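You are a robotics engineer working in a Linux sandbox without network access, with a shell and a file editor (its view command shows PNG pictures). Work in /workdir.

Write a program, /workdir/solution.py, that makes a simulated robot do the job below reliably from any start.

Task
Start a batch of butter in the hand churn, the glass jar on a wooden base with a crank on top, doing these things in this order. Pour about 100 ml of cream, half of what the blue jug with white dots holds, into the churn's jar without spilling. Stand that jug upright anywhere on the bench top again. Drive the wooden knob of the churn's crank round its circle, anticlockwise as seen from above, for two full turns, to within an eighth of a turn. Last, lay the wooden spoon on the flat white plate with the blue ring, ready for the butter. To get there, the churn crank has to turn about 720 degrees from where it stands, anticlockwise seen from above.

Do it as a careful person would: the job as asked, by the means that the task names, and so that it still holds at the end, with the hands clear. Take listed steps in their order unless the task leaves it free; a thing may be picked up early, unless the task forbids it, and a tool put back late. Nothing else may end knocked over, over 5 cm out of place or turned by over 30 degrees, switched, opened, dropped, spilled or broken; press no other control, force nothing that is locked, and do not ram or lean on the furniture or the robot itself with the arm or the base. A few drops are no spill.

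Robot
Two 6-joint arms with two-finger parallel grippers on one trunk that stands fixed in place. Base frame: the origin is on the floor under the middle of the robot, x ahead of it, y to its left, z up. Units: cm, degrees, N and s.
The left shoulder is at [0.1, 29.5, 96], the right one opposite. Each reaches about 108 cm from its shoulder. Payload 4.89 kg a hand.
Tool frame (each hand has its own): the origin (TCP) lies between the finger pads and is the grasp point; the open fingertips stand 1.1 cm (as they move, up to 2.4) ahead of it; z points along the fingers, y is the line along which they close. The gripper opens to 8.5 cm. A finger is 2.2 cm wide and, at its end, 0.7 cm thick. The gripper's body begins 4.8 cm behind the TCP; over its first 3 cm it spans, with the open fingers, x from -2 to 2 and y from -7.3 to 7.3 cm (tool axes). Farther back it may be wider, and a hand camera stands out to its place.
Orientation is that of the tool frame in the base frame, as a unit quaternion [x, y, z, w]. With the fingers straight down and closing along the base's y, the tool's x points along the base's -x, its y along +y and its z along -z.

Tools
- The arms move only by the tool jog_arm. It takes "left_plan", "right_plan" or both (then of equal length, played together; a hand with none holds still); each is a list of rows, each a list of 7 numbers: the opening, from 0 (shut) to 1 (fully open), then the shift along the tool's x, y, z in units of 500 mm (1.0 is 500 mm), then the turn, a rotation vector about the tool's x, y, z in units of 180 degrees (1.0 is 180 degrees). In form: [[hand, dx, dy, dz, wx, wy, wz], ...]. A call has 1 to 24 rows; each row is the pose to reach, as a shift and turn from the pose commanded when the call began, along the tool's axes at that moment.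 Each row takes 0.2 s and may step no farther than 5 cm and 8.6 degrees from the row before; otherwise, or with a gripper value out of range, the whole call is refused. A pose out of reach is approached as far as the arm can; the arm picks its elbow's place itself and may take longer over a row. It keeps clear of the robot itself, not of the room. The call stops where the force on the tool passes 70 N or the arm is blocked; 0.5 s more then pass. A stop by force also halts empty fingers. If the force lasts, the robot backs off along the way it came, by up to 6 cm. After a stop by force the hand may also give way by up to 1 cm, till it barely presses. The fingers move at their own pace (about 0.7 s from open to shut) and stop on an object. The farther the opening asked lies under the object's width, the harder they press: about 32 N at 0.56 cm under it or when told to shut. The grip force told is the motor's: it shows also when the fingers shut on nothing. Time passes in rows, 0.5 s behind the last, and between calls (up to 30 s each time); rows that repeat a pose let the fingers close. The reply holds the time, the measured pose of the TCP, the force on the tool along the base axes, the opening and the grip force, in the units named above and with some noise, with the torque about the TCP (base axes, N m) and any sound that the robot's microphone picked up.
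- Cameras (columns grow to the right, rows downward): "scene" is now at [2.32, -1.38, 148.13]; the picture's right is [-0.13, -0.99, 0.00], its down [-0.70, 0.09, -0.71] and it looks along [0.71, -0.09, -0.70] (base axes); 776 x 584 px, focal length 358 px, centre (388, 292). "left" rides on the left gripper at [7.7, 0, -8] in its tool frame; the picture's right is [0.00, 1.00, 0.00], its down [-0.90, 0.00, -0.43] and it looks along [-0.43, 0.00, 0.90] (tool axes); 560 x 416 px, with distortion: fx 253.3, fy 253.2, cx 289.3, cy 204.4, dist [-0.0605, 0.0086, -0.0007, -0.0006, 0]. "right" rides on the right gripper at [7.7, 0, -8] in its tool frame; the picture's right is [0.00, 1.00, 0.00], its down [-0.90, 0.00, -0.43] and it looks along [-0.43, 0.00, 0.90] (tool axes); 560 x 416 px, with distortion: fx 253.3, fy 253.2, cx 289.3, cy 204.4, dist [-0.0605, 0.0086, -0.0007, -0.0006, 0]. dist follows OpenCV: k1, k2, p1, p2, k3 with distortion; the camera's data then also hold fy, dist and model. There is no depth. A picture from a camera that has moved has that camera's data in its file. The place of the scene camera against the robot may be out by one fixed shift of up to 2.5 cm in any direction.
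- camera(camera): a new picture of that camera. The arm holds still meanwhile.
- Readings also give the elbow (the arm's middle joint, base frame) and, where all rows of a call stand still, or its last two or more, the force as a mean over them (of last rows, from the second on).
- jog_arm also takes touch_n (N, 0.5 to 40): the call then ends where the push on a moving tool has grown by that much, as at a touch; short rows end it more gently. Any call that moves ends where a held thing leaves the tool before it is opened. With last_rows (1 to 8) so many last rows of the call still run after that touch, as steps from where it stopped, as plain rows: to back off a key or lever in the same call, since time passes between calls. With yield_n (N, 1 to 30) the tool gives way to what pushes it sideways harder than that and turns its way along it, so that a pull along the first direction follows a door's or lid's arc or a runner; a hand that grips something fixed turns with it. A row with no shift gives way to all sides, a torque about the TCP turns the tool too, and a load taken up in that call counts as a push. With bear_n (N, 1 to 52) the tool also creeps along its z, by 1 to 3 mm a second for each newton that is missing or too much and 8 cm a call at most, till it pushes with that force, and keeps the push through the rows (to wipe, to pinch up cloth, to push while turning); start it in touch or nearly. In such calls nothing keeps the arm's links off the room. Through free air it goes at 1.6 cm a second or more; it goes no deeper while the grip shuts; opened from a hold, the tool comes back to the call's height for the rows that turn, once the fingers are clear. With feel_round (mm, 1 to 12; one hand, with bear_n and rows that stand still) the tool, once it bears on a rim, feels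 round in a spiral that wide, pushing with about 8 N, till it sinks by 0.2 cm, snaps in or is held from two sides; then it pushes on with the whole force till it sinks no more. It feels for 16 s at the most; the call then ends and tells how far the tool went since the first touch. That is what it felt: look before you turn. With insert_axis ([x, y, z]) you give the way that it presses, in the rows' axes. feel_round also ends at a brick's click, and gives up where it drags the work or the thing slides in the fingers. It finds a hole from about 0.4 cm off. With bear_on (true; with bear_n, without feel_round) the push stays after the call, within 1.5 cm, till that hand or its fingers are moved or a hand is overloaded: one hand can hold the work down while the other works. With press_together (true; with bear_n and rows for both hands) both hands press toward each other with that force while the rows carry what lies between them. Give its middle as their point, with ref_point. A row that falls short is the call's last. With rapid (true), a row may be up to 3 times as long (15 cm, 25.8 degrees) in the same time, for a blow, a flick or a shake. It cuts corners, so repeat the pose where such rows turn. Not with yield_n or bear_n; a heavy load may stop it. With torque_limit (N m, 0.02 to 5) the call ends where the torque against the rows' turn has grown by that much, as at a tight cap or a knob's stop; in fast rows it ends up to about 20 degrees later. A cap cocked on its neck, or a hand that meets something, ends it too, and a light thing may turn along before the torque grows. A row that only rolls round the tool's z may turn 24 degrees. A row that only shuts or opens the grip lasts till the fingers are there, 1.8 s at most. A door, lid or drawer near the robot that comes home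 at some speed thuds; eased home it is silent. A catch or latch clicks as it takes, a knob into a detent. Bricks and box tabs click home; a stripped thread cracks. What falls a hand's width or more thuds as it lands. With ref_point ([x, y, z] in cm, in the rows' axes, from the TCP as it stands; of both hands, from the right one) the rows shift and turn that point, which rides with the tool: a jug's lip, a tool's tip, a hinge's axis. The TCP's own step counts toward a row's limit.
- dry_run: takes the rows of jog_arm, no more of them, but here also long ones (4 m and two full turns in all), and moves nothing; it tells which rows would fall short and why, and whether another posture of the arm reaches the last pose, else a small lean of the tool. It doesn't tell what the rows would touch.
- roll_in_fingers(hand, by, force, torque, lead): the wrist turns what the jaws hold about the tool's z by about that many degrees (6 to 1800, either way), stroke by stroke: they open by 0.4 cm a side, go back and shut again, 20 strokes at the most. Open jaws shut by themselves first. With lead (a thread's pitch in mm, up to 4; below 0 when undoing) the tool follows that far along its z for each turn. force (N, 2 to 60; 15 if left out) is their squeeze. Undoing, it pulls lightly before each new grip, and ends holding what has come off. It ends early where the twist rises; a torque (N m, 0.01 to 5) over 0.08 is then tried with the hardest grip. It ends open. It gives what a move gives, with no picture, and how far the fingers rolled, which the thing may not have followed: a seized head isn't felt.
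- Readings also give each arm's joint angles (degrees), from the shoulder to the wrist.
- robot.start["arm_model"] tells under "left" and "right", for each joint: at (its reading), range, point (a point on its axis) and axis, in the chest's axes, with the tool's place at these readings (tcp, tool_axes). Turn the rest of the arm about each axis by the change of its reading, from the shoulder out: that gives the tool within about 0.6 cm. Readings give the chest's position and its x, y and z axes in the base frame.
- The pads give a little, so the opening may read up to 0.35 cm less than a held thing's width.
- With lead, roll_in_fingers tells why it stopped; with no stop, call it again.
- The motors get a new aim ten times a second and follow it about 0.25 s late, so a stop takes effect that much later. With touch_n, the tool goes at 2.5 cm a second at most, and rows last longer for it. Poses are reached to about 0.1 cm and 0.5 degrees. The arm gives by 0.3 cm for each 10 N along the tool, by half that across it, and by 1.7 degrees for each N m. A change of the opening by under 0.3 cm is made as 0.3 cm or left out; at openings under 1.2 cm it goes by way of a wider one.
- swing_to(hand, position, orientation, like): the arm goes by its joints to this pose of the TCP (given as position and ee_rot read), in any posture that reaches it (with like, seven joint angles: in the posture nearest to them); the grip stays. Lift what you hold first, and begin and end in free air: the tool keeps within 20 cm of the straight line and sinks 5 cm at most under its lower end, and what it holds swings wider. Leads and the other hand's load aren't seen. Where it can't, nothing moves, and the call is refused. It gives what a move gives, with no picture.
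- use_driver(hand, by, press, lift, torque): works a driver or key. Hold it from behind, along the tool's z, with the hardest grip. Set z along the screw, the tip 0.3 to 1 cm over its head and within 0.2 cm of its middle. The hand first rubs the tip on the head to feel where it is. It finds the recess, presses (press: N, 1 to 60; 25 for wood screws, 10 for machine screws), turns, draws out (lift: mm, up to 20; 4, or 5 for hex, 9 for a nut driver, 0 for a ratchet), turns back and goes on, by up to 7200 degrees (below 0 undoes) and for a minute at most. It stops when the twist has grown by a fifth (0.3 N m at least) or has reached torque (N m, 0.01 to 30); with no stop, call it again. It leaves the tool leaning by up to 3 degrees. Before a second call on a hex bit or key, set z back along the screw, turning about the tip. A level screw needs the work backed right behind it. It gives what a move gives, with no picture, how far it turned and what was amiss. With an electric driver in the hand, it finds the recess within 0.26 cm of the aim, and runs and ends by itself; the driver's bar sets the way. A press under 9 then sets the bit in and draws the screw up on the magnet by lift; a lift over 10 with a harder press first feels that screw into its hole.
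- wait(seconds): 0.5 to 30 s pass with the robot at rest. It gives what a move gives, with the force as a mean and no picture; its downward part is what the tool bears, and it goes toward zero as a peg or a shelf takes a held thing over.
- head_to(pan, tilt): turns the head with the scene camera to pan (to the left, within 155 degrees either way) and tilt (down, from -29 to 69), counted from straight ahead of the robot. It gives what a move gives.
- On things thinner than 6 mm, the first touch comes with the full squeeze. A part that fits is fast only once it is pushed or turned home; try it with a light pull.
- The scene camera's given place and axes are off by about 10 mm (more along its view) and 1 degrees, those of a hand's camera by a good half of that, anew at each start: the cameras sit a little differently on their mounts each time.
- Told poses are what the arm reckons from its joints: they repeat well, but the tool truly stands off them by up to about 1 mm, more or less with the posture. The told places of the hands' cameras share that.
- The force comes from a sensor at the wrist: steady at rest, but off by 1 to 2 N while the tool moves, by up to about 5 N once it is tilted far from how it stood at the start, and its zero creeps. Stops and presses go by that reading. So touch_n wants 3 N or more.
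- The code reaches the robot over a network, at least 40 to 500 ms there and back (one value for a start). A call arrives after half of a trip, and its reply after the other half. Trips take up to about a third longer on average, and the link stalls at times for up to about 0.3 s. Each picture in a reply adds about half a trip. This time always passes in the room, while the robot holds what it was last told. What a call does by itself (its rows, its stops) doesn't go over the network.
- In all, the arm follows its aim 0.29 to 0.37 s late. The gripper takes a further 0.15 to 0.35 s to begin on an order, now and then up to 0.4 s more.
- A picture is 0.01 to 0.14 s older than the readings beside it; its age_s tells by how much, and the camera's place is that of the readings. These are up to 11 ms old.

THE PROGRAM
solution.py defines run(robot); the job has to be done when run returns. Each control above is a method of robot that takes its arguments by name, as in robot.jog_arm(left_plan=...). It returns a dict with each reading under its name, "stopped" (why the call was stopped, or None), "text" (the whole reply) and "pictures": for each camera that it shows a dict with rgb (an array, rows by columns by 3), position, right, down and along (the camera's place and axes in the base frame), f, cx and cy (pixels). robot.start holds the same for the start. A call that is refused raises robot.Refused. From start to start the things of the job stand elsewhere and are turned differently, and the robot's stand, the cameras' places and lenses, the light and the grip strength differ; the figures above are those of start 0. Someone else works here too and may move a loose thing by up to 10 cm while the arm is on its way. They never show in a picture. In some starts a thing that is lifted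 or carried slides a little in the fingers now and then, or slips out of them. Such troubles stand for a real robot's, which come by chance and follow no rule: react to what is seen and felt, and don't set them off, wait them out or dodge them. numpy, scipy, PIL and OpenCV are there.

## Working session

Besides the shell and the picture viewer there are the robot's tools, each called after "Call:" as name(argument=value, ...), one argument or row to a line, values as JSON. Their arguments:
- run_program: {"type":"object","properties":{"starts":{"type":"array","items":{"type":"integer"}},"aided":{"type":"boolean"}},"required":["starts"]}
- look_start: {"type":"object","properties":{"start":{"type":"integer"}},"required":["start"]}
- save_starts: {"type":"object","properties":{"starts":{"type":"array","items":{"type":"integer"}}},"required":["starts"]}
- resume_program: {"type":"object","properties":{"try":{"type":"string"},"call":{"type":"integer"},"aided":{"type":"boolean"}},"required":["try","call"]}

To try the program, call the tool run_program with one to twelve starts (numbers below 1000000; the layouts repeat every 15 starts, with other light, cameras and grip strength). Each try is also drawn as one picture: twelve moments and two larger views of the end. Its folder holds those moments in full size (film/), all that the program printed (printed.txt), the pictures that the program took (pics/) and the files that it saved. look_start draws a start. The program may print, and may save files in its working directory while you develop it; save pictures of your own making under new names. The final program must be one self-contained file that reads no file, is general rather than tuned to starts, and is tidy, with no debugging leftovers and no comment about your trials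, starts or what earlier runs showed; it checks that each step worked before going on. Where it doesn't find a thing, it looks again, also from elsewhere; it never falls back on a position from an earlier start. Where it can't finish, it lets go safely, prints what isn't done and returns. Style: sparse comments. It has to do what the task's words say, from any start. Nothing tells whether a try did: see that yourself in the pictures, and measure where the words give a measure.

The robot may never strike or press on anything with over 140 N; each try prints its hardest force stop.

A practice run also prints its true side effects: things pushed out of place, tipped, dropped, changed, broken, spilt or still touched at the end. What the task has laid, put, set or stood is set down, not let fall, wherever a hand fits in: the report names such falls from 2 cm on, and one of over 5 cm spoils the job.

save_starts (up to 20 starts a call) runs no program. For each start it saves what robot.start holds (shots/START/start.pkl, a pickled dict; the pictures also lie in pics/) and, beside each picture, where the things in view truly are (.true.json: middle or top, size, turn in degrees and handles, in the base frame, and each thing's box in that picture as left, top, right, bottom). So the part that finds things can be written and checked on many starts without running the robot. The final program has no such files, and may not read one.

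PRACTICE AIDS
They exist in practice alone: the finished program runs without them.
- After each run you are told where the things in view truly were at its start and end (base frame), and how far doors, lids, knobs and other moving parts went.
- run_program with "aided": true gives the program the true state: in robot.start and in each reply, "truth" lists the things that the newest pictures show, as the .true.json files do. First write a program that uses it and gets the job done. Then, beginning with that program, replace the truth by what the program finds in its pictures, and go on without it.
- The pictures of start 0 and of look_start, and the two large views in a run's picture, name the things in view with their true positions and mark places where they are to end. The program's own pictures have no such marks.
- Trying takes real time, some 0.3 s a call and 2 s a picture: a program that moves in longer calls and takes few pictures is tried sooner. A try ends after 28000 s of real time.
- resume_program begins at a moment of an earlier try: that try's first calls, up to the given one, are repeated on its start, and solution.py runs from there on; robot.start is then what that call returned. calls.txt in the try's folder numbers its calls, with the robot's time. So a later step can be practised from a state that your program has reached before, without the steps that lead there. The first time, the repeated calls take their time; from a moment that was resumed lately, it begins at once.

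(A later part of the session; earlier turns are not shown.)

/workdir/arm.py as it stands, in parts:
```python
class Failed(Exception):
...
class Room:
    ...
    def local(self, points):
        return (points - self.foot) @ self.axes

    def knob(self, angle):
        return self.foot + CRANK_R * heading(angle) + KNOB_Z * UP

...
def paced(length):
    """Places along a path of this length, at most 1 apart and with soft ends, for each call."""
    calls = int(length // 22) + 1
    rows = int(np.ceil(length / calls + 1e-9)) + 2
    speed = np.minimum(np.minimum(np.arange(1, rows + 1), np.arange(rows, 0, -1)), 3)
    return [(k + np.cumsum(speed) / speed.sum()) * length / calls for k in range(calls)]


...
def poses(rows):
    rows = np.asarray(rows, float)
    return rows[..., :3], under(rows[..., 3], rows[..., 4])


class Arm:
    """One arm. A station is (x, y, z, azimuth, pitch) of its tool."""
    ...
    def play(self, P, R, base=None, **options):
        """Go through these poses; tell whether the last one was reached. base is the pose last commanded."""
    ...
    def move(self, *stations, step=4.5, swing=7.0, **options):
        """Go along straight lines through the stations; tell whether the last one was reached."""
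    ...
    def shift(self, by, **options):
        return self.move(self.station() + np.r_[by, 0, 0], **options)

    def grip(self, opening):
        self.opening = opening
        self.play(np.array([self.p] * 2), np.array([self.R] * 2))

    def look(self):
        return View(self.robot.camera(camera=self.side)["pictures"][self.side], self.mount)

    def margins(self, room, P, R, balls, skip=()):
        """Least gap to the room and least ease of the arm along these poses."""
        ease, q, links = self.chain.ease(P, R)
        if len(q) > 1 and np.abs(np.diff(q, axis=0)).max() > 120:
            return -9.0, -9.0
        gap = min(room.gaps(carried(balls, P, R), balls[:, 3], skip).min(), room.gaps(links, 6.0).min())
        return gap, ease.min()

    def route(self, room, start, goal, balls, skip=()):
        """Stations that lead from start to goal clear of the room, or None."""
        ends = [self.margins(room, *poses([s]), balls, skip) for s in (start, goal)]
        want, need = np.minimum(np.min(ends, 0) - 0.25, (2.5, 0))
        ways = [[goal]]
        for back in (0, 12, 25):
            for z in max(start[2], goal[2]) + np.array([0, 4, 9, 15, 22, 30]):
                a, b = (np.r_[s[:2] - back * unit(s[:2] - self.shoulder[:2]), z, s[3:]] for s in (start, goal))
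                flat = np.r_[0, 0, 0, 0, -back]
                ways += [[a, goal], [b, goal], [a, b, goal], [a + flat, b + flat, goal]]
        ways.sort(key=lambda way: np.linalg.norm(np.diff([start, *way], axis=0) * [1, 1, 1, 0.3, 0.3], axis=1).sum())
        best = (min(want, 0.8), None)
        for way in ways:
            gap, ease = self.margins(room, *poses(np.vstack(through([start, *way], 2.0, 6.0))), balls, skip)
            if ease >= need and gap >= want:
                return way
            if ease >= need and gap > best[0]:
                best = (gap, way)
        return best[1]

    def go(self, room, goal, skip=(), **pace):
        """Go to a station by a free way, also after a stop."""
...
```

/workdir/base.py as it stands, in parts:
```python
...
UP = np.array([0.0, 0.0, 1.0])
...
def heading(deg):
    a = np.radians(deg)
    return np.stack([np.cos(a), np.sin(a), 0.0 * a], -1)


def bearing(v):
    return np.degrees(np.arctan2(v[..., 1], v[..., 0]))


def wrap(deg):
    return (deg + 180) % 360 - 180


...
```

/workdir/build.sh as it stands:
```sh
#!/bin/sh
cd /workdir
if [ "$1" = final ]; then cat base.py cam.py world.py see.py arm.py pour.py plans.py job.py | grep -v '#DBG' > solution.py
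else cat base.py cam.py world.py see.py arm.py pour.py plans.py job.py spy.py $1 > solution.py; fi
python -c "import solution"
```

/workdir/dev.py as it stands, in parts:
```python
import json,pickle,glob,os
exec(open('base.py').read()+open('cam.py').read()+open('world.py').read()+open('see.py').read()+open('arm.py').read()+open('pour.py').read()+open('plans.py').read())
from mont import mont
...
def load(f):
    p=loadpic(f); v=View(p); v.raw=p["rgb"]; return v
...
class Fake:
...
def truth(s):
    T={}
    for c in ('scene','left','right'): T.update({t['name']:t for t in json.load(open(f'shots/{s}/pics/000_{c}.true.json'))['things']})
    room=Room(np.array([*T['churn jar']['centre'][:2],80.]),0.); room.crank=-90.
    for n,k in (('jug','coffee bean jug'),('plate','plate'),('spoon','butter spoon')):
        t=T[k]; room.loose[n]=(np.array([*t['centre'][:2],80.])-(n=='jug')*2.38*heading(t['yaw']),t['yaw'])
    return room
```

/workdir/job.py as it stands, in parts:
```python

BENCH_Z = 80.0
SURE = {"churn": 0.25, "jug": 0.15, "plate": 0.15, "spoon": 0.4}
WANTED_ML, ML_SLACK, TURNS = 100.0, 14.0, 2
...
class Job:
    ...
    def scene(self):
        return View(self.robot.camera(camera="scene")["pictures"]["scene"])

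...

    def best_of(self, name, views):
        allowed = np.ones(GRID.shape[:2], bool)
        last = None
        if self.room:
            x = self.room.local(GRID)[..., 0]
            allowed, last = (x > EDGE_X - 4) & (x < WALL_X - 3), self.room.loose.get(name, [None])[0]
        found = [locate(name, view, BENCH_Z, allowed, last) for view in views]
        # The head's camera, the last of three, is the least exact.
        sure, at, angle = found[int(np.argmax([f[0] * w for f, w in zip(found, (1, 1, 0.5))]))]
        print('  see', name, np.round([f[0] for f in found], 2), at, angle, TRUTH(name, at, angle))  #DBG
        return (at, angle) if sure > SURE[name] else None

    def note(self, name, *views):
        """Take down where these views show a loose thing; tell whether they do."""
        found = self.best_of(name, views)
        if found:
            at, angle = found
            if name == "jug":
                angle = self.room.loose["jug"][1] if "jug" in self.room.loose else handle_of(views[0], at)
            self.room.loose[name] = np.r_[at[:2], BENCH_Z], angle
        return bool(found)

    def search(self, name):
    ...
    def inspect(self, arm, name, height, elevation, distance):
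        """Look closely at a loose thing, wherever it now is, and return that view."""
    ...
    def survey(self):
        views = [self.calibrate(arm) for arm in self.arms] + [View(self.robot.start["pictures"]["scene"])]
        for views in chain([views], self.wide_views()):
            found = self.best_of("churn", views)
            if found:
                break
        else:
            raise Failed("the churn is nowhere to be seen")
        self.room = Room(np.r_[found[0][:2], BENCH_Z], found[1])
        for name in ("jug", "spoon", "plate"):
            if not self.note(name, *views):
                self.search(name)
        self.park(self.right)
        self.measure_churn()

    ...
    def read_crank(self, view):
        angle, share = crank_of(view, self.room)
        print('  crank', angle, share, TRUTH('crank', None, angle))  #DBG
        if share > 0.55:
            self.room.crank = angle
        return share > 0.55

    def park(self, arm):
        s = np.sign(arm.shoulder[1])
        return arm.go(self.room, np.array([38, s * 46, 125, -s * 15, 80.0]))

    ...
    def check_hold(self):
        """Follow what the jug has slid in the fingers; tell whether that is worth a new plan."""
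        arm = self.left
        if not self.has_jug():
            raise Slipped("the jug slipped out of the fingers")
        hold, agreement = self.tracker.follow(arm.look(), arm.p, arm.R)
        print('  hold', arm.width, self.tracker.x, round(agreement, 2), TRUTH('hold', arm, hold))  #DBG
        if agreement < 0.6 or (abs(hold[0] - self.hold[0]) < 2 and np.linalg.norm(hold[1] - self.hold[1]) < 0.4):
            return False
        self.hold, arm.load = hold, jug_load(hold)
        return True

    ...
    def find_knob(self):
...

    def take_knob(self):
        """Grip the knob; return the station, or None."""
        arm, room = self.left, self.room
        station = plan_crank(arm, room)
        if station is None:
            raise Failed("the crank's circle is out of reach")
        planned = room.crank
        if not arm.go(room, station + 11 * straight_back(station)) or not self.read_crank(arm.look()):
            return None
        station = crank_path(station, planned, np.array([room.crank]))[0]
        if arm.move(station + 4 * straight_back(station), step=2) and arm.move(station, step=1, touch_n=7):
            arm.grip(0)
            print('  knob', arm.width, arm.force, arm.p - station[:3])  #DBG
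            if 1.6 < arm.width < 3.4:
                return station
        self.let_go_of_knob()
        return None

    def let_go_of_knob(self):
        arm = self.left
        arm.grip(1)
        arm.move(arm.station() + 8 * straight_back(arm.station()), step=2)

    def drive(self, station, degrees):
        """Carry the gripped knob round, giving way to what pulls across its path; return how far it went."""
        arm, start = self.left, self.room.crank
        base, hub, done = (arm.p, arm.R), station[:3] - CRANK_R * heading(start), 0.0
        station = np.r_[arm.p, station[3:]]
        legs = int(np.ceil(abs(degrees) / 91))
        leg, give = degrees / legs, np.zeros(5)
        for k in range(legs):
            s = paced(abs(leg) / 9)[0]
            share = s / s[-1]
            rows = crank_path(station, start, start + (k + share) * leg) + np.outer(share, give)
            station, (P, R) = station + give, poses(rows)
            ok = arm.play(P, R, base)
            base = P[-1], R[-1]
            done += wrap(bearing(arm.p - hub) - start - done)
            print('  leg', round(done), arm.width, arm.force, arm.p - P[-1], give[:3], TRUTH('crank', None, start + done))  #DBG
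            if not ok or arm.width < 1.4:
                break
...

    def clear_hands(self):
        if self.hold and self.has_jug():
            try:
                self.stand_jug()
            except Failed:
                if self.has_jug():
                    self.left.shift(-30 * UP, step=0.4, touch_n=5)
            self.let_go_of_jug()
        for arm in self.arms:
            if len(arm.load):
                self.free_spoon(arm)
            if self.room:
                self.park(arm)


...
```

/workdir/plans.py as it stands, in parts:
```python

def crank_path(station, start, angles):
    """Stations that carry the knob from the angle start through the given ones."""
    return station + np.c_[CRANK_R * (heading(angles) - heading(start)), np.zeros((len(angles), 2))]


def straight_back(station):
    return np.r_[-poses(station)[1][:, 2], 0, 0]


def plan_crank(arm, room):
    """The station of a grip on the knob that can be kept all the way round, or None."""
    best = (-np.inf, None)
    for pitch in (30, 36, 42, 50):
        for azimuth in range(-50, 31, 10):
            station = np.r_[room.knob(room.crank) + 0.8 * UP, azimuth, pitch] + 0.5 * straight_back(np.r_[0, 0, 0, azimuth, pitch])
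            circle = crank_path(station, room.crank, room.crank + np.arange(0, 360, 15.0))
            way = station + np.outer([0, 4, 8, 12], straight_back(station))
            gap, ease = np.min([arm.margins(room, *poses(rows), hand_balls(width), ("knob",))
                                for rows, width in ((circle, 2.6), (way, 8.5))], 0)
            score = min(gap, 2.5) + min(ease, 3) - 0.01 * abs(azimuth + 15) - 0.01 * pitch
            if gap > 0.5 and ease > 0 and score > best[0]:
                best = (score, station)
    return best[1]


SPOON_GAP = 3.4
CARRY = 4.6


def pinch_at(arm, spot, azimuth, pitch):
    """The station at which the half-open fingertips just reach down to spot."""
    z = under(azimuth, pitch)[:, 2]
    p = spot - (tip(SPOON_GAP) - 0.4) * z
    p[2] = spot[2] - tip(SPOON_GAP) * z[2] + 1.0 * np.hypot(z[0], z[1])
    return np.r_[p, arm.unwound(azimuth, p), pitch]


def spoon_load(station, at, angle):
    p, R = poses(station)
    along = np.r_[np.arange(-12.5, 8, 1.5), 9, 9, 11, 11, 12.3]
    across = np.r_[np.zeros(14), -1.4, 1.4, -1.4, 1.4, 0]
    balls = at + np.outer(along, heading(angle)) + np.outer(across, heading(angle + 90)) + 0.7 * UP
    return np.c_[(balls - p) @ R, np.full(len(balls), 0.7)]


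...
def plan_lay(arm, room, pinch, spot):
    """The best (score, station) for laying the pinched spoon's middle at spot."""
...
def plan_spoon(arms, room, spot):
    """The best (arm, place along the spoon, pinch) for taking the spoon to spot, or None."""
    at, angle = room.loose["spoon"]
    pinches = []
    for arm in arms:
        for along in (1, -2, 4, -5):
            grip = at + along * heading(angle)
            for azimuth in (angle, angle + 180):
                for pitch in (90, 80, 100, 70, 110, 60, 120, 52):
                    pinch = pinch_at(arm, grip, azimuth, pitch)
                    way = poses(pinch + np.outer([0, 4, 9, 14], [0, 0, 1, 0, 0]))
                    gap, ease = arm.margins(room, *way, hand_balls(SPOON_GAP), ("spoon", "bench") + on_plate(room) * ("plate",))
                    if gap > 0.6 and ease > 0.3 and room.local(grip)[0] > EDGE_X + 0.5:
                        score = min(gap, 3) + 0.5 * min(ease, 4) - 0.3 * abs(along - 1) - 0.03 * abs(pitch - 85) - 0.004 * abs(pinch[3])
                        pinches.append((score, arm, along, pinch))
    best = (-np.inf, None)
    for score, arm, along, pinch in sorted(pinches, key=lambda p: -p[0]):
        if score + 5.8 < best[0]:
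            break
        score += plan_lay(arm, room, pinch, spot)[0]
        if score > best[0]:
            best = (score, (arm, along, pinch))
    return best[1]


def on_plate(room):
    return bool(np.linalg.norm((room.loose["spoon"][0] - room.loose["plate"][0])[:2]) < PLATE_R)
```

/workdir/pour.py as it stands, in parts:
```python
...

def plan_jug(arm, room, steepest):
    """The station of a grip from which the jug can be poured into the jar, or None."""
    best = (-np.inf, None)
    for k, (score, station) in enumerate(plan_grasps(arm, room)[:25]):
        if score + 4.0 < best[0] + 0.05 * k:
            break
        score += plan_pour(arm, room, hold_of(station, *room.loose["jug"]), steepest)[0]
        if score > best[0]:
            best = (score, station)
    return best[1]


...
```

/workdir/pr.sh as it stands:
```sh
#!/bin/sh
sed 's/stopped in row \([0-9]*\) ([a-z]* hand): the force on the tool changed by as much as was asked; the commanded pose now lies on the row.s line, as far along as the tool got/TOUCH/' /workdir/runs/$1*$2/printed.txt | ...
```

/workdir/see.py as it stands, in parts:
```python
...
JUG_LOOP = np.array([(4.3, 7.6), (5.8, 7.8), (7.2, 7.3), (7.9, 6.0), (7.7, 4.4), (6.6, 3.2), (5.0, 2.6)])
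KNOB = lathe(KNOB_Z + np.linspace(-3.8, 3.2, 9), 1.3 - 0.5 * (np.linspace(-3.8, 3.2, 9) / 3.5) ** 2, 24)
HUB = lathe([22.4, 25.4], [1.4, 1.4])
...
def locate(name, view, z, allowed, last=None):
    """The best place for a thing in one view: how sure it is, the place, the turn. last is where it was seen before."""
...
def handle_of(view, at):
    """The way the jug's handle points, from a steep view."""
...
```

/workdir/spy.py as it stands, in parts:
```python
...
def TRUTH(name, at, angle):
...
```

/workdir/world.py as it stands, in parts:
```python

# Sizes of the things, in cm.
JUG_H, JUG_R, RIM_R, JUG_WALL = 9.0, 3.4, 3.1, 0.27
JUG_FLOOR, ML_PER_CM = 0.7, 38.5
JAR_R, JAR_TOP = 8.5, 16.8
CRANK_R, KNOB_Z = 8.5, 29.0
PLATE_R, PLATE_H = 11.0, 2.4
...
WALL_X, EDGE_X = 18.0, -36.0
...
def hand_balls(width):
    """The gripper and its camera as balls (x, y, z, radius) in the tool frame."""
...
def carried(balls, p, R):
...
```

```bash
cd /workdir && python - <<'E'
s=open('plans.py').read()
a=s.index('def crank_path'); b=s.index('SPOON_GAP =')
s=s[:a]+'''def straight_back(station):
    return np.r_[-poses(station)[1][:, 2], 0, 0]


def crank_path(room, azimuth, pitch, angles):
    """Stations of the hand on the knob, which rolls on the outer pad where it moves along the fingers."""
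    angles = np.atleast_1d(angles)
    off = np.radians(wrap(angles - azimuth))
    ahead = np.clip(KNOB_R * (np.pi / 2 - np.abs(off)), -0.75, 0.75) - 0.7
    P = room.knob(angles) + 1.1 * UP + np.outer(ahead, heading(azimuth)) - 0.1 * np.outer(np.sin(off), heading(azimuth + 90))
    return np.c_[P, np.tile([azimuth, pitch], (len(P), 1))]


def plan_crank(arm, room):
    """The (azimuth, pitch) of a grip on the knob that can be kept all the way round, or None."""
    best = (-np.inf, None)
    for pitch in (30, 36, 42, 50):
        for azimuth in range(-50, 31, 10):
            circle = crank_path(room, azimuth, pitch, room.crank + np.arange(0, 360, 15.0))
            way = circle[0] + np.outer([0, 4, 8, 12], straight_back(circle[0]))
            gap, ease = np.min([arm.margins(room, *poses(rows), hand_balls(width), ("knob",))
                                for rows, width in ((circle, 2 * KNOB_R), (way, 8.5))], 0)
            score = min(gap, 2.5) + min(ease, 3) - 0.01 * abs(azimuth + 15) - 0.01 * pitch
            if gap > 0.5 and ease > 0 and score > best[0]:
                best = (score, (azimuth, pitch))
    return best[1]


'''+s[b:]
s=s.replace('''hand_balls(SPOON_GAP), ("spoon", "bench") + on_plate(room) * ("plate",))''','''hand_balls(SPOON_GAP), ("spoon", "bench") + (at[2] > BENCH_Z) * ("plate",))''')
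s=s[:s.index('def on_plate')].rstrip()+'\n'
open('plans.py','w').write(s)

s=open('world.py').read()
s=s.replace('CRANK_R, KNOB_Z = 8.5, 29.0','CRANK_R, KNOB_R, KNOB_Z = 8.5, 1.3, 29.0')
s=s.replace('# Sizes of the things, in cm.\n','# Sizes of the things, in cm.\nBENCH_Z = 80.0\n')
open('world.py','w').write(s)
s=open('see.py').read()
s=s.replace('1.3 - 0.5 * (np.linspace','KNOB_R - 0.5 * (np.linspace')
open('see.py','w').write(s)

s=open('arm.py').read()
s=s.replace('''        best = (min(want, 0.8), None)
        for way in ways:
''','''        if len(self.load):
            front = min(EDGE_X + 8, *room.local(np.array([start, goal])[:, :3])[:, 0]) - 0.1
            ways = [way for way in ways if room.local(np.array(way)[:, :3])[:, 0].min() > front]
        best = (min(want, 0.8), None)
        for way in ways:
''')
s=s.replace('"""Stations that lead from start to goal clear of the room, or None."""','"""Stations that lead from start to goal clear of the room, with a load over the bench; or None."""')
s=s.replace('''        return self.foot + CRANK_R * heading(angle)''','''        return self.foot + CRANK_R * heading(angle)''')
open('arm.py','w').write(s)

s=open('job.py').read()
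s=s.replace('BENCH_Z = 80.0\n','')
a=s.index('    def take_knob'); b=s.index('    def clear_hands')
s=s[:a]+'''    def take_knob(self):
        """Grip the knob lightly; return the hand's (azimuth, pitch), or None."""
        arm, room = self.left, self.room
        aim = plan_crank(arm, room)
        if aim is None:
            raise Failed("the crank's circle is out of reach")
        station = crank_path(room, *aim, room.crank)[0]
        if not arm.go(room, station + 11 * straight_back(station)) or not self.read_crank(arm.look()):
            return None
        station = crank_path(room, *aim, room.crank)[0]
        if arm.move(station + 4 * straight_back(station), step=2) and arm.move(station, step=1, touch_n=7):
            arm.grip((2 * KNOB_R - 0.25) / 8.5)
            print('  knob', aim, arm.width, arm.force, arm.p - station[:3])  #DBG
            if self.has_knob():
                return aim
        self.let_go_of_knob()
        return None

    def has_knob(self):
        return -0.12 < self.left.width - 2 * KNOB_R < 0.6

    def let_go_of_knob(self):
        arm = self.left
        arm.grip(1)
        arm.move(arm.station() + 8 * straight_back(arm.station()), step=2)

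    def drive(self, aim, degrees):
        """Carry the gripped knob round; return how far the hand went."""
        arm, room = self.left, self.room
        legs = int(np.ceil(abs(degrees) / 150))
        base, done = None, 0.0
        for k in range(legs):
            s = paced(abs(degrees) / legs / 9)[0]
            P, R = poses(crank_path(room, *aim, room.crank + (k + s / s[-1]) * degrees / legs))
            arm.play(P, R, base, touch_n=30)
            base = P[-1], R[-1]
            done += wrap(bearing(arm.p - room.foot) - room.crank - done)
            print('  leg', round(done), arm.width, arm.force, arm.p - P[-1], TRUTH('crank', None, room.crank + done))  #DBG
            if arm.stopped or np.linalg.norm(arm.p - P[-1]) > 1 or not self.has_knob():
                break
        return done

    def turn_crank(self):
        room = self.room
        self.find_knob()
        start, done = room.crank, 0.0
        for _ in range(10):
            aim = self.take_knob()
            done += wrap(room.crank - start - done)
            if aim is not None:
                done += self.drive(aim, 360 * TURNS - done)
                room.crank = start + done
                self.let_go_of_knob()
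            self.find_knob()
            done += wrap(room.crank - start - done)
            print(f"crank turned by {done:.0f} degrees")
            if abs(done - 360 * TURNS) < 20:
                return
        raise Failed("the crank did not go round far enough")

    # The spoon

    def reach_for_spoon(self, arm, along, pinch):
        """Bring the fingers down either side of the handle, looking on the way; tell whether it was still there."""
        room = self.room
        planned = room.loose["spoon"]
        arm.opening = SPOON_GAP / 8.5
        if not arm.go(room, pinch + [0, 0, 12, 0, 0]):
            return False
        for height, pace in ((4.0, {"step": 2.5}), (1.0, {"step": 1, "touch_n": 6})):
            if not self.note("spoon", arm.look()):
                return False
            at, angle = room.loose["spoon"]
            if np.linalg.norm(at - planned[0]) > 3 or abs(wrap(angle - planned[1])) > 8:
                return False
            aimed = pinch_at(arm, at + along * heading(angle), pinch[3] + wrap(angle - planned[1]), pinch[4])
            if not arm.move(aimed + [0, 0, height, 0, 0], **pace):
                return False
        arm.move(aimed - [0, 0, 1.2, 0, 0], step=0.2, touch_n=4)
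        print('  touch', arm.stopped, arm.p - aimed[:3], arm.force)  #DBG
        if arm.stopped:
            arm.shift(0.12 * UP)
        return True

    def take_spoon(self, arm, along, pinch):
        """Pinch the spoon's handle and lift it; return the pinch, or None."""
        if not self.reach_for_spoon(arm, along, pinch):
            return None
        at, angle = self.room.loose["spoon"]
        pinch = arm.station()
        arm.grip(0)
        print('  pinched', arm.width, arm.force)  #DBG
        if has_spoon(arm):
            arm.load = spoon_load(pinch, at, angle)
            if arm.shift((BENCH_Z + CARRY - at[2]) * UP, step=1) and has_spoon(arm):
                return pinch
        return None

    def put_spoon(self, arm, pinch):
        """Lay the held spoon across the middle of the plate, by touch."""
        room = self.room
        for _ in range(4):
            plate = room.loose["plate"][0]
            station = plan_lay(arm, room, pinch, plate + PLATE_H * UP)[1]
            if station is None or not arm.go(room, station + [0, 0, CARRY - PLATE_H, 0, 0], ("spoon", "plate"), step=3, swing=6):
                return
            seen = self.note("plate", arm.look())
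            if not seen and not self.note("plate", self.scene()):
                return
            if np.linalg.norm(room.loose["plate"][0] - plate) < (1.2 if seen else 5):
                break
        arm.move(station - [0, 0, 2.4, 0, 0], step=0.25, touch_n=3.5)
        print('  laid', arm.stopped, arm.p - station[:3], arm.force)  #DBG
        arm.grip(SPOON_GAP / 8.5)

    def free_spoon(self, arm):
        """Leave the spoon, putting it down first if it is still held."""
        if len(arm.load):
            middle, end = carried(arm.load[[8, -1]], arm.p[None], arm.R[None])[0]
            self.room.loose["spoon"] = np.r_[middle[:2], BENCH_Z], bearing(end - middle)
            if has_spoon(arm):
                arm.shift((BENCH_Z + 1 - arm.p[2]) * UP, step=0.4, touch_n=4)
                arm.grip(SPOON_GAP / 8.5)
        elif has_spoon(arm):
            arm.grip(SPOON_GAP / 8.5)
        arm.load = arm.load[:0]
        arm.shift(max(BENCH_Z + 12 - arm.p[2], 1) * UP, step=2.5)

    def lay_spoon(self):
        room, arm = self.room, self.left
        for attempt in range(12):
            view = self.inspect(arm, "spoon", 0.5, 62, 36)
            for name in ("plate", "jug", "spoon"):
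                self.note(name, view)
            off = np.linalg.norm((room.loose["spoon"][0] - room.loose["plate"][0])[:2])
            print(f"spoon {off:.1f} cm from the middle of the plate")
            if attempt and off < 3:
                return
            plan = plan_spoon(self.arms, room, room.loose["plate"][0] + PLATE_H * UP)
            if plan is None:
                raise Failed("the spoon cannot be brought to the plate")
            print('  spoon plan', plan[0].side, plan[1:])  #DBG
            if plan[0] is not arm:
                self.park(arm)
            arm = plan[0]
            pinch = self.take_spoon(*plan)
            if pinch is not None:
                self.put_spoon(arm, pinch)
            self.free_spoon(arm)
        raise Failed("the spoon did not come to lie on the plate")

'''+s[b:]
s=s.replace('''    def best_of(self, name, views):''','''    def best_of(self, name, views, z=BENCH_Z):''')
s=s.replace('locate(name, view, BENCH_Z, allowed, last)','locate(name, view, z, allowed, last)')
s=s.replace('''        found = self.best_of(name, views)
        if found:
            at, angle = found
            if name == "jug":
                angle = self.room.loose["jug"][1] if "jug" in self.room.loose else handle_of(views[0], at)
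            self.room.loose[name] = np.r_[at[:2], BENCH_Z], angle
        return bool(found)
''','''        loose, z = self.room.loose, BENCH_Z
        found = self.best_of(name, views)
        if found and name == "spoon" and "plate" in loose:
            z += PLATE_H * plate_under(*found, loose["plate"][0])
            found = self.best_of(name, views, z) if z > BENCH_Z else found
        if found:
            at, angle = found
            if name == "jug":
                angle = loose["jug"][1] if "jug" in loose else handle_of(views[0], at)
            loose[name] = np.r_[at[:2], z], angle
        return bool(found)
''')
s=s.replace('for name in ("jug", "spoon", "plate"):','for name in ("jug", "plate", "spoon"):')
s=s.replace('''or (abs(hold[0] - self.hold[0]) < 2 and np.linalg.norm(hold[1] - self.hold[1]) < 0.4):''','''or same_hold(hold, self.hold):''')
open('job.py','w').write(s)

s=open('pour.py').read()
s=s.replace('''def plan_jug(''','''def same_hold(a, b):
    return abs(a[0] - b[0]) < 2 and np.linalg.norm(a[1] - b[1]) < 0.4 and abs(a[2] - b[2]) < 6


def plan_jug(''')
open('pour.py','w').write(s)
s=open('plans.py').read()
s=s.replace('''def spoon_load(''','''def plate_under(at, angle, plate):
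    """How high the spoon's middle lies, as a share of the plate's height: on it, leaning on its rim, or beside it."""
    line = at + np.outer(np.linspace(-12, 12, 25), heading(angle))
    over = np.linalg.norm((line - plate)[:, :2], axis=1) < PLATE_R - 1
    return 0.95 if over[12] else 0.55 if over.sum() > 2 else 0.0


def has_spoon(arm):
    return arm.opening == 0 and 0.5 < arm.width < 1.7


def spoon_load(''')
open('plans.py','w').write(s)
E
./build.sh && cat > t3.py <<'E'
from dev import *
for s in range(15):
    room=truth(s); arm=Arm(Fake(s),'left'); aim=plan_crank(arm,room)
    c=crank_path(room,*aim,np.arange(0,360,10.)); print(s,room.foot,aim,arm.margins(room,*poses(c),hand_balls(2.6),("knob",)))
E
python t3.py
```

```text
0 [93. 10. 80.] (-20, 42) (np.float64(2.30440522151141), np.float64(2.5370500904345876))
1 [83. 10. 80.] (-20, 42) (np.float64(2.30440522151141), np.float64(11.516946880486838))
2 [93. 10. 80.] (-20, 42) (np.float64(2.30440522151141), np.float64(2.5449848826056725))
3 [88. 15. 80.] (-20, 42) (np.float64(2.3044052215114093), np.float64(8.748697710990566))
4 [88. 15. 80.] (-20, 42) (np.float64(2.3044052215114093), np.float64(8.758098679042273))
5 [93.  5. 80.] (-20, 36) (np.float64(1.7217450848304572), np.float64(2.1925492348246935))
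6 [83. 15. 80.] (-20, 42) (np.float64(2.3044052215114093), np.float64(13.297500325729285))
7 [93. 10. 80.] (-20, 42) (np.float64(2.30440522151141), np.float64(2.552848407860009))
8 [88. 10. 80.] (-20, 42) (np.float64(2.30440522151141), np.float64(7.083594220625426))
9 [93. 10. 80.] (-20, 42) (np.float64(2.30440522151141), np.float64(2.582861045195327))
10 [83.  5. 80.] (-20, 42) (np.float64(2.30440522151141), np.float64(9.486283108459414))
11 [88. 15. 80.] (-20, 42) (np.float64(2.3044052215114093), np.float64(8.729303585022802))
12 [83. 10. 80.] (-20, 42) (np.float64(2.30440522151141), np.float64(11.545936548741874))
13 [93. 10. 80.] (-20, 42) (np.float64(2.30440522151141), np.float64(2.549380817486349))
14 [88.  5. 80.] (-20, 42) (np.float64(2.30440522151141), np.float64(5.140458425283211))
```

```bash
cd /workdir && python - <<'E'
s=open('job.py').read()
s=s.replace('''        arm.shift(max(BENCH_Z + 12 - arm.p[2], 1) * UP, step=2.5)
''','''        arm.shift(max(BENCH_Z + 12 - arm.p[2], 1) * UP, step=2.5)
        arm.grip(1)
''')
open('job.py','w').write(s)
s=open('spy.py').read()
s+='''

import builtins, atexit
_LOG = open('log.txt', 'w')
def print(*a):
    builtins.print(*a, file=_LOG, flush=True)
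    t = ' '.join(map(str, a))
    if not t.startswith((' ', 'mount', 'time')) or ('SHORT' in t and 'as was asked' not in t):
        builtins.print(t[:150])
'''
open('spy.py','w').write(s)
E
sed -i 's/printed.txt/log.txt/' pr.sh; ./build.sh
```

```text
(no output)
```

Call:
run_program(
  starts=[5,6,7,8,9,10],
  aided=true,
)

```text
start 5: the program crashed; ended at 162 s after 65 calls; force stops 0; side effects: spilled 9 ml or g; something was spilt; picture: runs/017_start5/film.png
truly, at the start (base frame, cm): coffee bean jug middle [86.2, 24.9, 84.5], turned 36.0 degrees; churn jar middle [93.0, 5.0, 89.3], turned -90.0 degrees; dairy bench top [84.0, -37.0, 80.0], turned -90.0 degrees; churn crank middle [93.0, 1.9, 98.8], turned to 0.0 degrees (shut 0.0, open 360.0); butter spoon middle [59.3, 33.8, 80.4], turned 106.0 degrees; plate middle [69.2, -33.9, 81.2], turned -119.0 degrees
truly, at the end (base frame, cm): coffee bean jug middle [85.9, 23.2, 84.5], turned 29.0 degrees; churn jar middle [93.0, 5.0, 89.3], turned -90.0 degrees; dairy bench top [84.0, -37.0, 80.0], turned -90.0 degrees; churn crank middle [92.8, 1.9, 98.8], turned to 716.3 degrees (shut 0.0, open 360.0); butter spoon middle [59.3, 33.8, 80.4], turned 106.0 degrees; plate middle [69.2, -33.9, 81.2], turned -119.0 degrees; cream cup middle [73.0, 45.8, 83.5], turned 90.0 degrees; skim milk jug middle [72.5, 64.2, 86.0], turned 90.0 degrees; separator crank middle [91.0, 35.8, 89.7], turned to 0.0 degrees (shut 0.0, open 360.0)
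truly, parts that move: churn crank turns from 0 (shut) to 360 (open) degrees: 0 at the start, 0 to 716.3 on the way, 716.3 at the end; separator crank turns from 0 (shut) to 360 (open) degrees: 0 at the start, 0 to 0 on the way, 0 at the end; separator cock turns from 0 (shut) to 90 (open) degrees: 0 at the start, 0 to 0 on the way, 0 at the end; first dairy drawer slides from 0 (shut) to 374 (open) mm: -0 at the start, -0 to -0 on the way, -0 at the end; second dairy drawer slides from 0 (shut) to 374 (open) mm: -0 at the start, -0 to -0 on the way, -0 at the end; cheese press lever turns from 0 (shut) to 108 (open) degrees: -0 at the start, -0 to -0 on the way, -0 at the end
  SHORT left 28.2 stopped in row 7 (left hand): the held thing left the tool; the commanded pose is now the measured one [ 83.85  23.42 100.29] [ 90.6
the jug slipped out of the fingers
107 ml of 204 ml poured
crank turned by 716 degrees
spoon 67.9 cm from the middle of the plate
Traceback (most recent call last):
  File "solution.py", line 1429, in run
    steps[0][1]()
    ~~~~~~~~~~~^^
  File "solution.py", line 1393, in lay_spoon
    plan = plan_spoon(self.arms, room, room.loose["plate"][0] + PLATE_H * UP)
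  File "solution.py", line 943, in plan_spoon
    gap, ease = arm.margins(room, *way, hand_balls(SPOON_GAP), ("spoon", "bench") + (at[2] > BENCH_Z) * ("plate",))
                                                                                    ~~~~~~~~~~~~~~~~~~^~~~~~~~~~~~
TypeError: can't multiply sequence by non-int of type 'numpy.bool'

start 6: the program crashed; ended at 160 s after 56 calls; force stops 0; side effects: none; picture: runs/017_start6/film.png
truly, at the start (base frame, cm): coffee bean jug middle [57.3, 32.0, 84.5], turned 28.0 degrees; churn jar middle [83.0, 15.0, 89.3], turned -90.0 degrees; dairy bench top [74.0, -27.0, 80.0], turned -90.0 degrees; churn crank middle [83.0, 11.9, 98.8], turned to 0.0 degrees (shut 0.0, open 360.0); butter spoon middle [55.5, 13.6, 80.4], turned 18.0 degrees; plate middle [73.6, -8.6, 81.2], turned 179.0 degrees
truly, at the end (base frame, cm): coffee bean jug middle [57.4, 32.1, 84.5], turned 28.0 degrees; churn jar middle [83.0, 15.0, 89.3], turned -90.0 degrees; dairy bench top [74.0, -27.0, 80.0], turned -90.0 degrees; churn crank middle [82.9, 11.9, 98.8], turned to 719.1 degrees (shut 0.0, open 360.0); butter spoon middle [55.5, 13.6, 80.4], turned 18.0 degrees; plate middle [73.6, -8.6, 81.2], turned 179.0 degrees; incubator knob middle [71.7, -57.0, 107.5], turned to 0.0 degrees (shut 0.0, open 200.0)
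truly, parts that move: churn crank turns from 0 (shut) to 360 (open) degrees: 0 at the start, 0 to 719.1 on the way, 719.1 at the end; incubator knob turns from 0 (shut) to 200 (open) degrees: 0 at the start, 0 to 0 on the way, 0 at the end; separator crank turns from 0 (shut) to 360 (open) degrees: 0 at the start, 0 to 0 on the way, 0 at the end; separator cock turns from 0 (shut) to 90 (open) degrees: 0 at the start, 0 to 0 on the way, 0 at the end; first dairy drawer slides from 0 (shut) to 374 (open) mm: -0 at the start, -0 to -0 on the way, -0 at the end; second dairy drawer slides from 0 (shut) to 374 (open) mm: -0 at the start, -0 to -0 on the way, -0 at the end; cheese press lever turns from 0 (shut) to 108 (open) degrees: -0 at the start, -0 to -0 on the way, -0 at the end
98 ml of 202 ml poured
crank turned by 719 degrees
spoon 28.6 cm from the middle of the plate
Traceback (most recent call last):
  File "solution.py", line 1429, in run
    steps[0][1]()
    ~~~~~~~~~~~^^
  File "solution.py", line 1393, in lay_spoon
    plan = plan_spoon(self.arms, room, room.loose["plate"][0] + PLATE_H * UP)
  File "solution.py", line 943, in plan_spoon
    gap, ease = arm.margins(room, *way, hand_balls(SPOON_GAP), ("spoon", "bench") + (at[2] > BENCH_Z) * ("plate",))
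                                                                                    ~~~~~~~~~~~~~~~~~~^~~~~~~~~~~~
TypeError: can't multiply sequence by non-int of type 'numpy.bool'

start 7: the program crashed; ended at 157 s after 53 calls; force stops 0; side effects: none; picture: runs/017_start7/film.png
truly, at the start (base frame, cm): coffee bean jug middle [75.6, 33.6, 84.5], turned -67.0 degrees; churn jar middle [93.0, 10.0, 89.3], turned -90.0 degrees; dairy bench top [84.0, -32.0, 80.0], turned -90.0 degrees; churn crank middle [93.0, 6.9, 98.8], turned to 0.0 degrees (shut 0.0, open 360.0); butter spoon middle [63.7, 8.4, 80.4], turned -2.0 degrees; plate middle [88.7, -12.0, 81.2], turned 79.0 degrees
truly, at the end (base frame, cm): coffee bean jug middle [75.6, 33.6, 84.5], turned -66.0 degrees; churn jar middle [93.0, 10.0, 89.3], turned -90.0 degrees; dairy bench top [84.0, -32.0, 80.0], turned -90.0 degrees; churn crank middle [92.9, 6.9, 98.8], turned to 719.0 degrees (shut 0.0, open 360.0); butter spoon middle [63.7, 8.4, 80.4], turned -2.0 degrees; plate middle [88.7, -12.0, 81.2], turned 79.0 degrees
truly, parts that move: churn crank turns from 0 (shut) to 360 (open) degrees: 0 at the start, 0 to 719 on the way, 719 at the end; separator crank turns from 0 (shut) to 360 (open) degrees: 0 at the start, 0 to 0 on the way, 0 at the end; separator cock turns from 0 (shut) to 90 (open) degrees: 0 at the start, 0 to 0 on the way, 0 at the end; first dairy drawer slides from 0 (shut) to 374 (open) mm: -0 at the start, -0 to -0 on the way, -0 at the end; second dairy drawer slides from 0 (shut) to 374 (open) mm: -0 at the start, -0 to -0 on the way, -0 at the end; cheese press lever turns from 0 (shut) to 108 (open) degrees: -0 at the start, -0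 to -0 on the way, -0 at the end
96 ml of 203 ml poured
crank turned by 719 degrees
spoon 32.1 cm from the middle of the plate
Traceback (most recent call last):
  File "solution.py", line 1429, in run
    steps[0][1]()
    ~~~~~~~~~~~^^
  File "solution.py", line 1393, in lay_spoon
    plan = plan_spoon(self.arms, room, room.loose["plate"][0] + PLATE_H * UP)
  File "solution.py", line 943, in plan_spoon
    gap, ease = arm.margins(room, *way, hand_balls(SPOON_GAP), ("spoon", "bench") + (at[2] > BENCH_Z) * ("plate",))
                                                                                    ~~~~~~~~~~~~~~~~~~^~~~~~~~~~~~
TypeError: can't multiply sequence by non-int of type 'numpy.bool'

start 8: the program crashed; ended at 140 s after 51 calls; force stops 0; side effects: none; picture: runs/017_start8/film.png
truly, at the start (base frame, cm): coffee bean jug middle [70.4, 39.2, 84.5], turned 144.0 degrees; churn jar middle [88.0, 10.0, 89.3], turned -90.0 degrees; dairy bench top [79.0, -32.0, 80.0], turned -90.0 degrees; churn crank middle [88.0, 6.9, 98.8], turned to 0.0 degrees (shut 0.0, open 360.0); butter spoon middle [62.3, 24.8, 80.4], turned 10.0 degrees; plate middle [61.0, -6.8, 81.2], turned 25.0 degrees
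truly, at the end (base frame, cm): coffee bean jug middle [70.4, 39.1, 84.5], turned 144.0 degrees; churn jar middle [88.0, 10.0, 89.3], turned -90.0 degrees; dairy bench top [79.0, -32.0, 80.0], turned -90.0 degrees; churn crank middle [87.8, 6.9, 98.8], turned to 716.6 degrees (shut 0.0, open 360.0); butter spoon middle [62.3, 24.8, 80.4], turned 10.0 degrees; plate middle [61.0, -6.8, 81.2], turned 25.0 degrees; cream cup middle [68.0, 50.8, 83.5], turned 90.0 degrees; separator crank middle [86.0, 40.8, 89.7], turned to 0.0 degrees (shut 0.0, open 360.0)
truly, parts that move: churn crank turns from 0 (shut) to 360 (open) degrees: 0 at the start, 0 to 716.6 on the way, 716.6 at the end; separator crank turns from 0 (shut) to 360 (open) degrees: 0 at the start, 0 to 0 on the way, 0 at the end; separator cock turns from 0 (shut) to 90 (open) degrees: 0 at the start, 0 to 0 on the way, 0 at the end; first dairy drawer slides from 0 (shut) to 374 (open) mm: -0 at the start, -0 to -0 on the way, -0 at the end; second dairy drawer slides from 0 (shut) to 374 (open) mm: -0 at the start, -0 to -0 on the way, -0 at the end; cheese press lever turns from 0 (shut) to 108 (open) degrees: -0 at the start, -0 to -0 on the way, -0 at the end
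93 ml of 203 ml poured
crank turned by 717 degrees
spoon 31.3 cm from the middle of the plate
Traceback (most recent call last):
  File "solution.py", line 1429, in run
    steps[0][1]()
    ~~~~~~~~~~~^^
  File "solution.py", line 1393, in lay_spoon
    plan = plan_spoon(self.arms, room, room.loose["plate"][0] + PLATE_H * UP)
  File "solution.py", line 943, in plan_spoon
    gap, ease = arm.margins(room, *way, hand_balls(SPOON_GAP), ("spoon", "bench") + (at[2] > BENCH_Z) * ("plate",))
                                                                                    ~~~~~~~~~~~~~~~~~~^~~~~~~~~~~~
TypeError: can't multiply sequence by non-int of type 'numpy.bool'

start 9: the program crashed; ended at 234 s after 89 calls; force stops 0; side effects: none; picture: runs/017_start9/film.png
truly, at the start (base frame, cm): coffee bean jug middle [82.4, 32.9, 84.5], turned -144.0 degrees; churn jar middle [93.0, 10.0, 89.3], turned -90.0 degrees; dairy bench top [84.0, -32.0, 80.0], turned -90.0 degrees; churn crank middle [93.0, 6.9, 98.8], turned to 0.0 degrees (shut 0.0, open 360.0); butter spoon middle [59.9, 19.6, 80.4], turned -84.0 degrees; plate middle [81.9, -29.3, 81.2], turned 103.0 degrees
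truly, at the end (base frame, cm): coffee bean jug middle [82.8, 33.0, 84.5], turned -139.0 degrees; churn jar middle [93.0, 10.0, 89.3], turned -90.0 degrees; dairy bench top [84.0, -32.0, 80.0], turned -90.0 degrees; churn crank middle [92.7, 6.9, 98.8], turned to 713.8 degrees (shut 0.0, open 360.0); butter spoon middle [59.9, 19.6, 80.4], turned -84.0 degrees; plate middle [81.9, -29.3, 81.2], turned 103.0 degrees; cream cup middle [73.0, 50.8, 83.5], turned 90.0 degrees
truly, parts that move: churn crank turns from 0 (shut) to 360 (open) degrees: 0 at the start, -0.1 to 713.8 on the way, 713.8 at the end; separator crank turns from 0 (shut) to 360 (open) degrees: 0 at the start, 0 to 0 on the way, 0 at the end; separator cock turns from 0 (shut) to 90 (open) degrees: 0 at the start, 0 to 0 on the way, 0 at the end; first dairy drawer slides from 0 (shut) to 374 (open) mm: -0 at the start, -0 to -0 on the way, -0 at the end; second dairy drawer slides from 0 (shut) to 374 (open) mm: -0 at the start, -0 to -0 on the way, -0 at the end; cheese press lever turns from 0 (shut) to 108 (open) degrees: -0 at the start, -0 to -0 on the way, -0 at the end
85 ml of 203 ml poured
103 ml of 203 ml poured
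crank turned by 714 degrees
spoon 41.3 cm from the middle of the plate
Traceback (most recent call last):
  File "solution.py", line 1429, in run
    steps[0][1]()
    ~~~~~~~~~~~^^
  File "solution.py", line 1393, in lay_spoon
    plan = plan_spoon(self.arms, room, room.loose["plate"][0] + PLATE_H * UP)
  File "solution.py", line 943, in plan_spoon
    gap, ease = arm.margins(room, *way, hand_balls(SPOON_GAP), ("spoon", "bench") + (at[2] > BENCH_Z) * ("plate",))
                                                                                    ~~~~~~~~~~~~~~~~~~^~~~~~~~~~~~
TypeError: can't multiply sequence by non-int of type 'numpy.bool'

start 10: the program ran to its end; ended at 94 s after 72 calls; force stops 0; side effects: none; picture: runs/017_start10/film.png
truly, at the start (base frame, cm): coffee bean jug middle [50.8, 38.2, 84.5], turned -130.0 degrees; churn jar middle [83.0, 5.0, 89.3], turned -90.0 degrees; dairy bench top [74.0, -37.0, 80.0], turned -90.0 degrees; churn crank middle [83.0, 1.9, 98.8], turned to 0.0 degrees (shut 0.0, open 360.0); butter spoon middle [57.2, 1.8, 80.4], turned -9.0 degrees; plate middle [62.3, -23.9, 81.2], turned -119.0 degrees
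truly, at the end (base frame, cm): coffee bean jug middle [59.2, 31.2, 84.5], turned -119.0 degrees; churn jar middle [83.0, 5.0, 89.3], turned -90.0 degrees; dairy bench top [74.0, -37.0, 80.0], turned -90.0 degrees; churn crank middle [83.0, 1.9, 98.8], turned to 0.0 degrees (shut 0.0, open 360.0); butter spoon middle [57.2, 1.8, 80.4], turned -9.0 degrees; plate middle [62.3, -23.9, 81.2], turned -119.0 degrees; separator cock middle [70.3, 54.6, 112.2], turned to 0.0 degrees (shut 0.0, open 90.0); incubator knob middle [71.7, -67.0, 107.5], turned to 0.0 degrees (shut 0.0, open 200.0)
truly, parts that move: churn crank turns from 0 (shut) to 360 (open) degrees: 0 at the start, 0 to 0 on the way, 0 at the end; incubator knob turns from 0 (shut) to 200 (open) degrees: 0 at the start, 0 to 0 on the way, 0 at the end; separator crank turns from 0 (shut) to 360 (open) degrees: 0 at the start, 0 to 0 on the way, 0 at the end; separator cock turns from 0 (shut) to 90 (open) degrees: 0 at the start, 0 to 0 on the way, 0 at the end; first dairy drawer slides from 0 (shut) to 374 (open) mm: -0 at the start, -0 to -0 on the way, -0 at the end
Stopped: no place was found to stand the jug on. Not done: pouring the cream and standing the jug; turning the crank; laying the spoon on the plate.
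```

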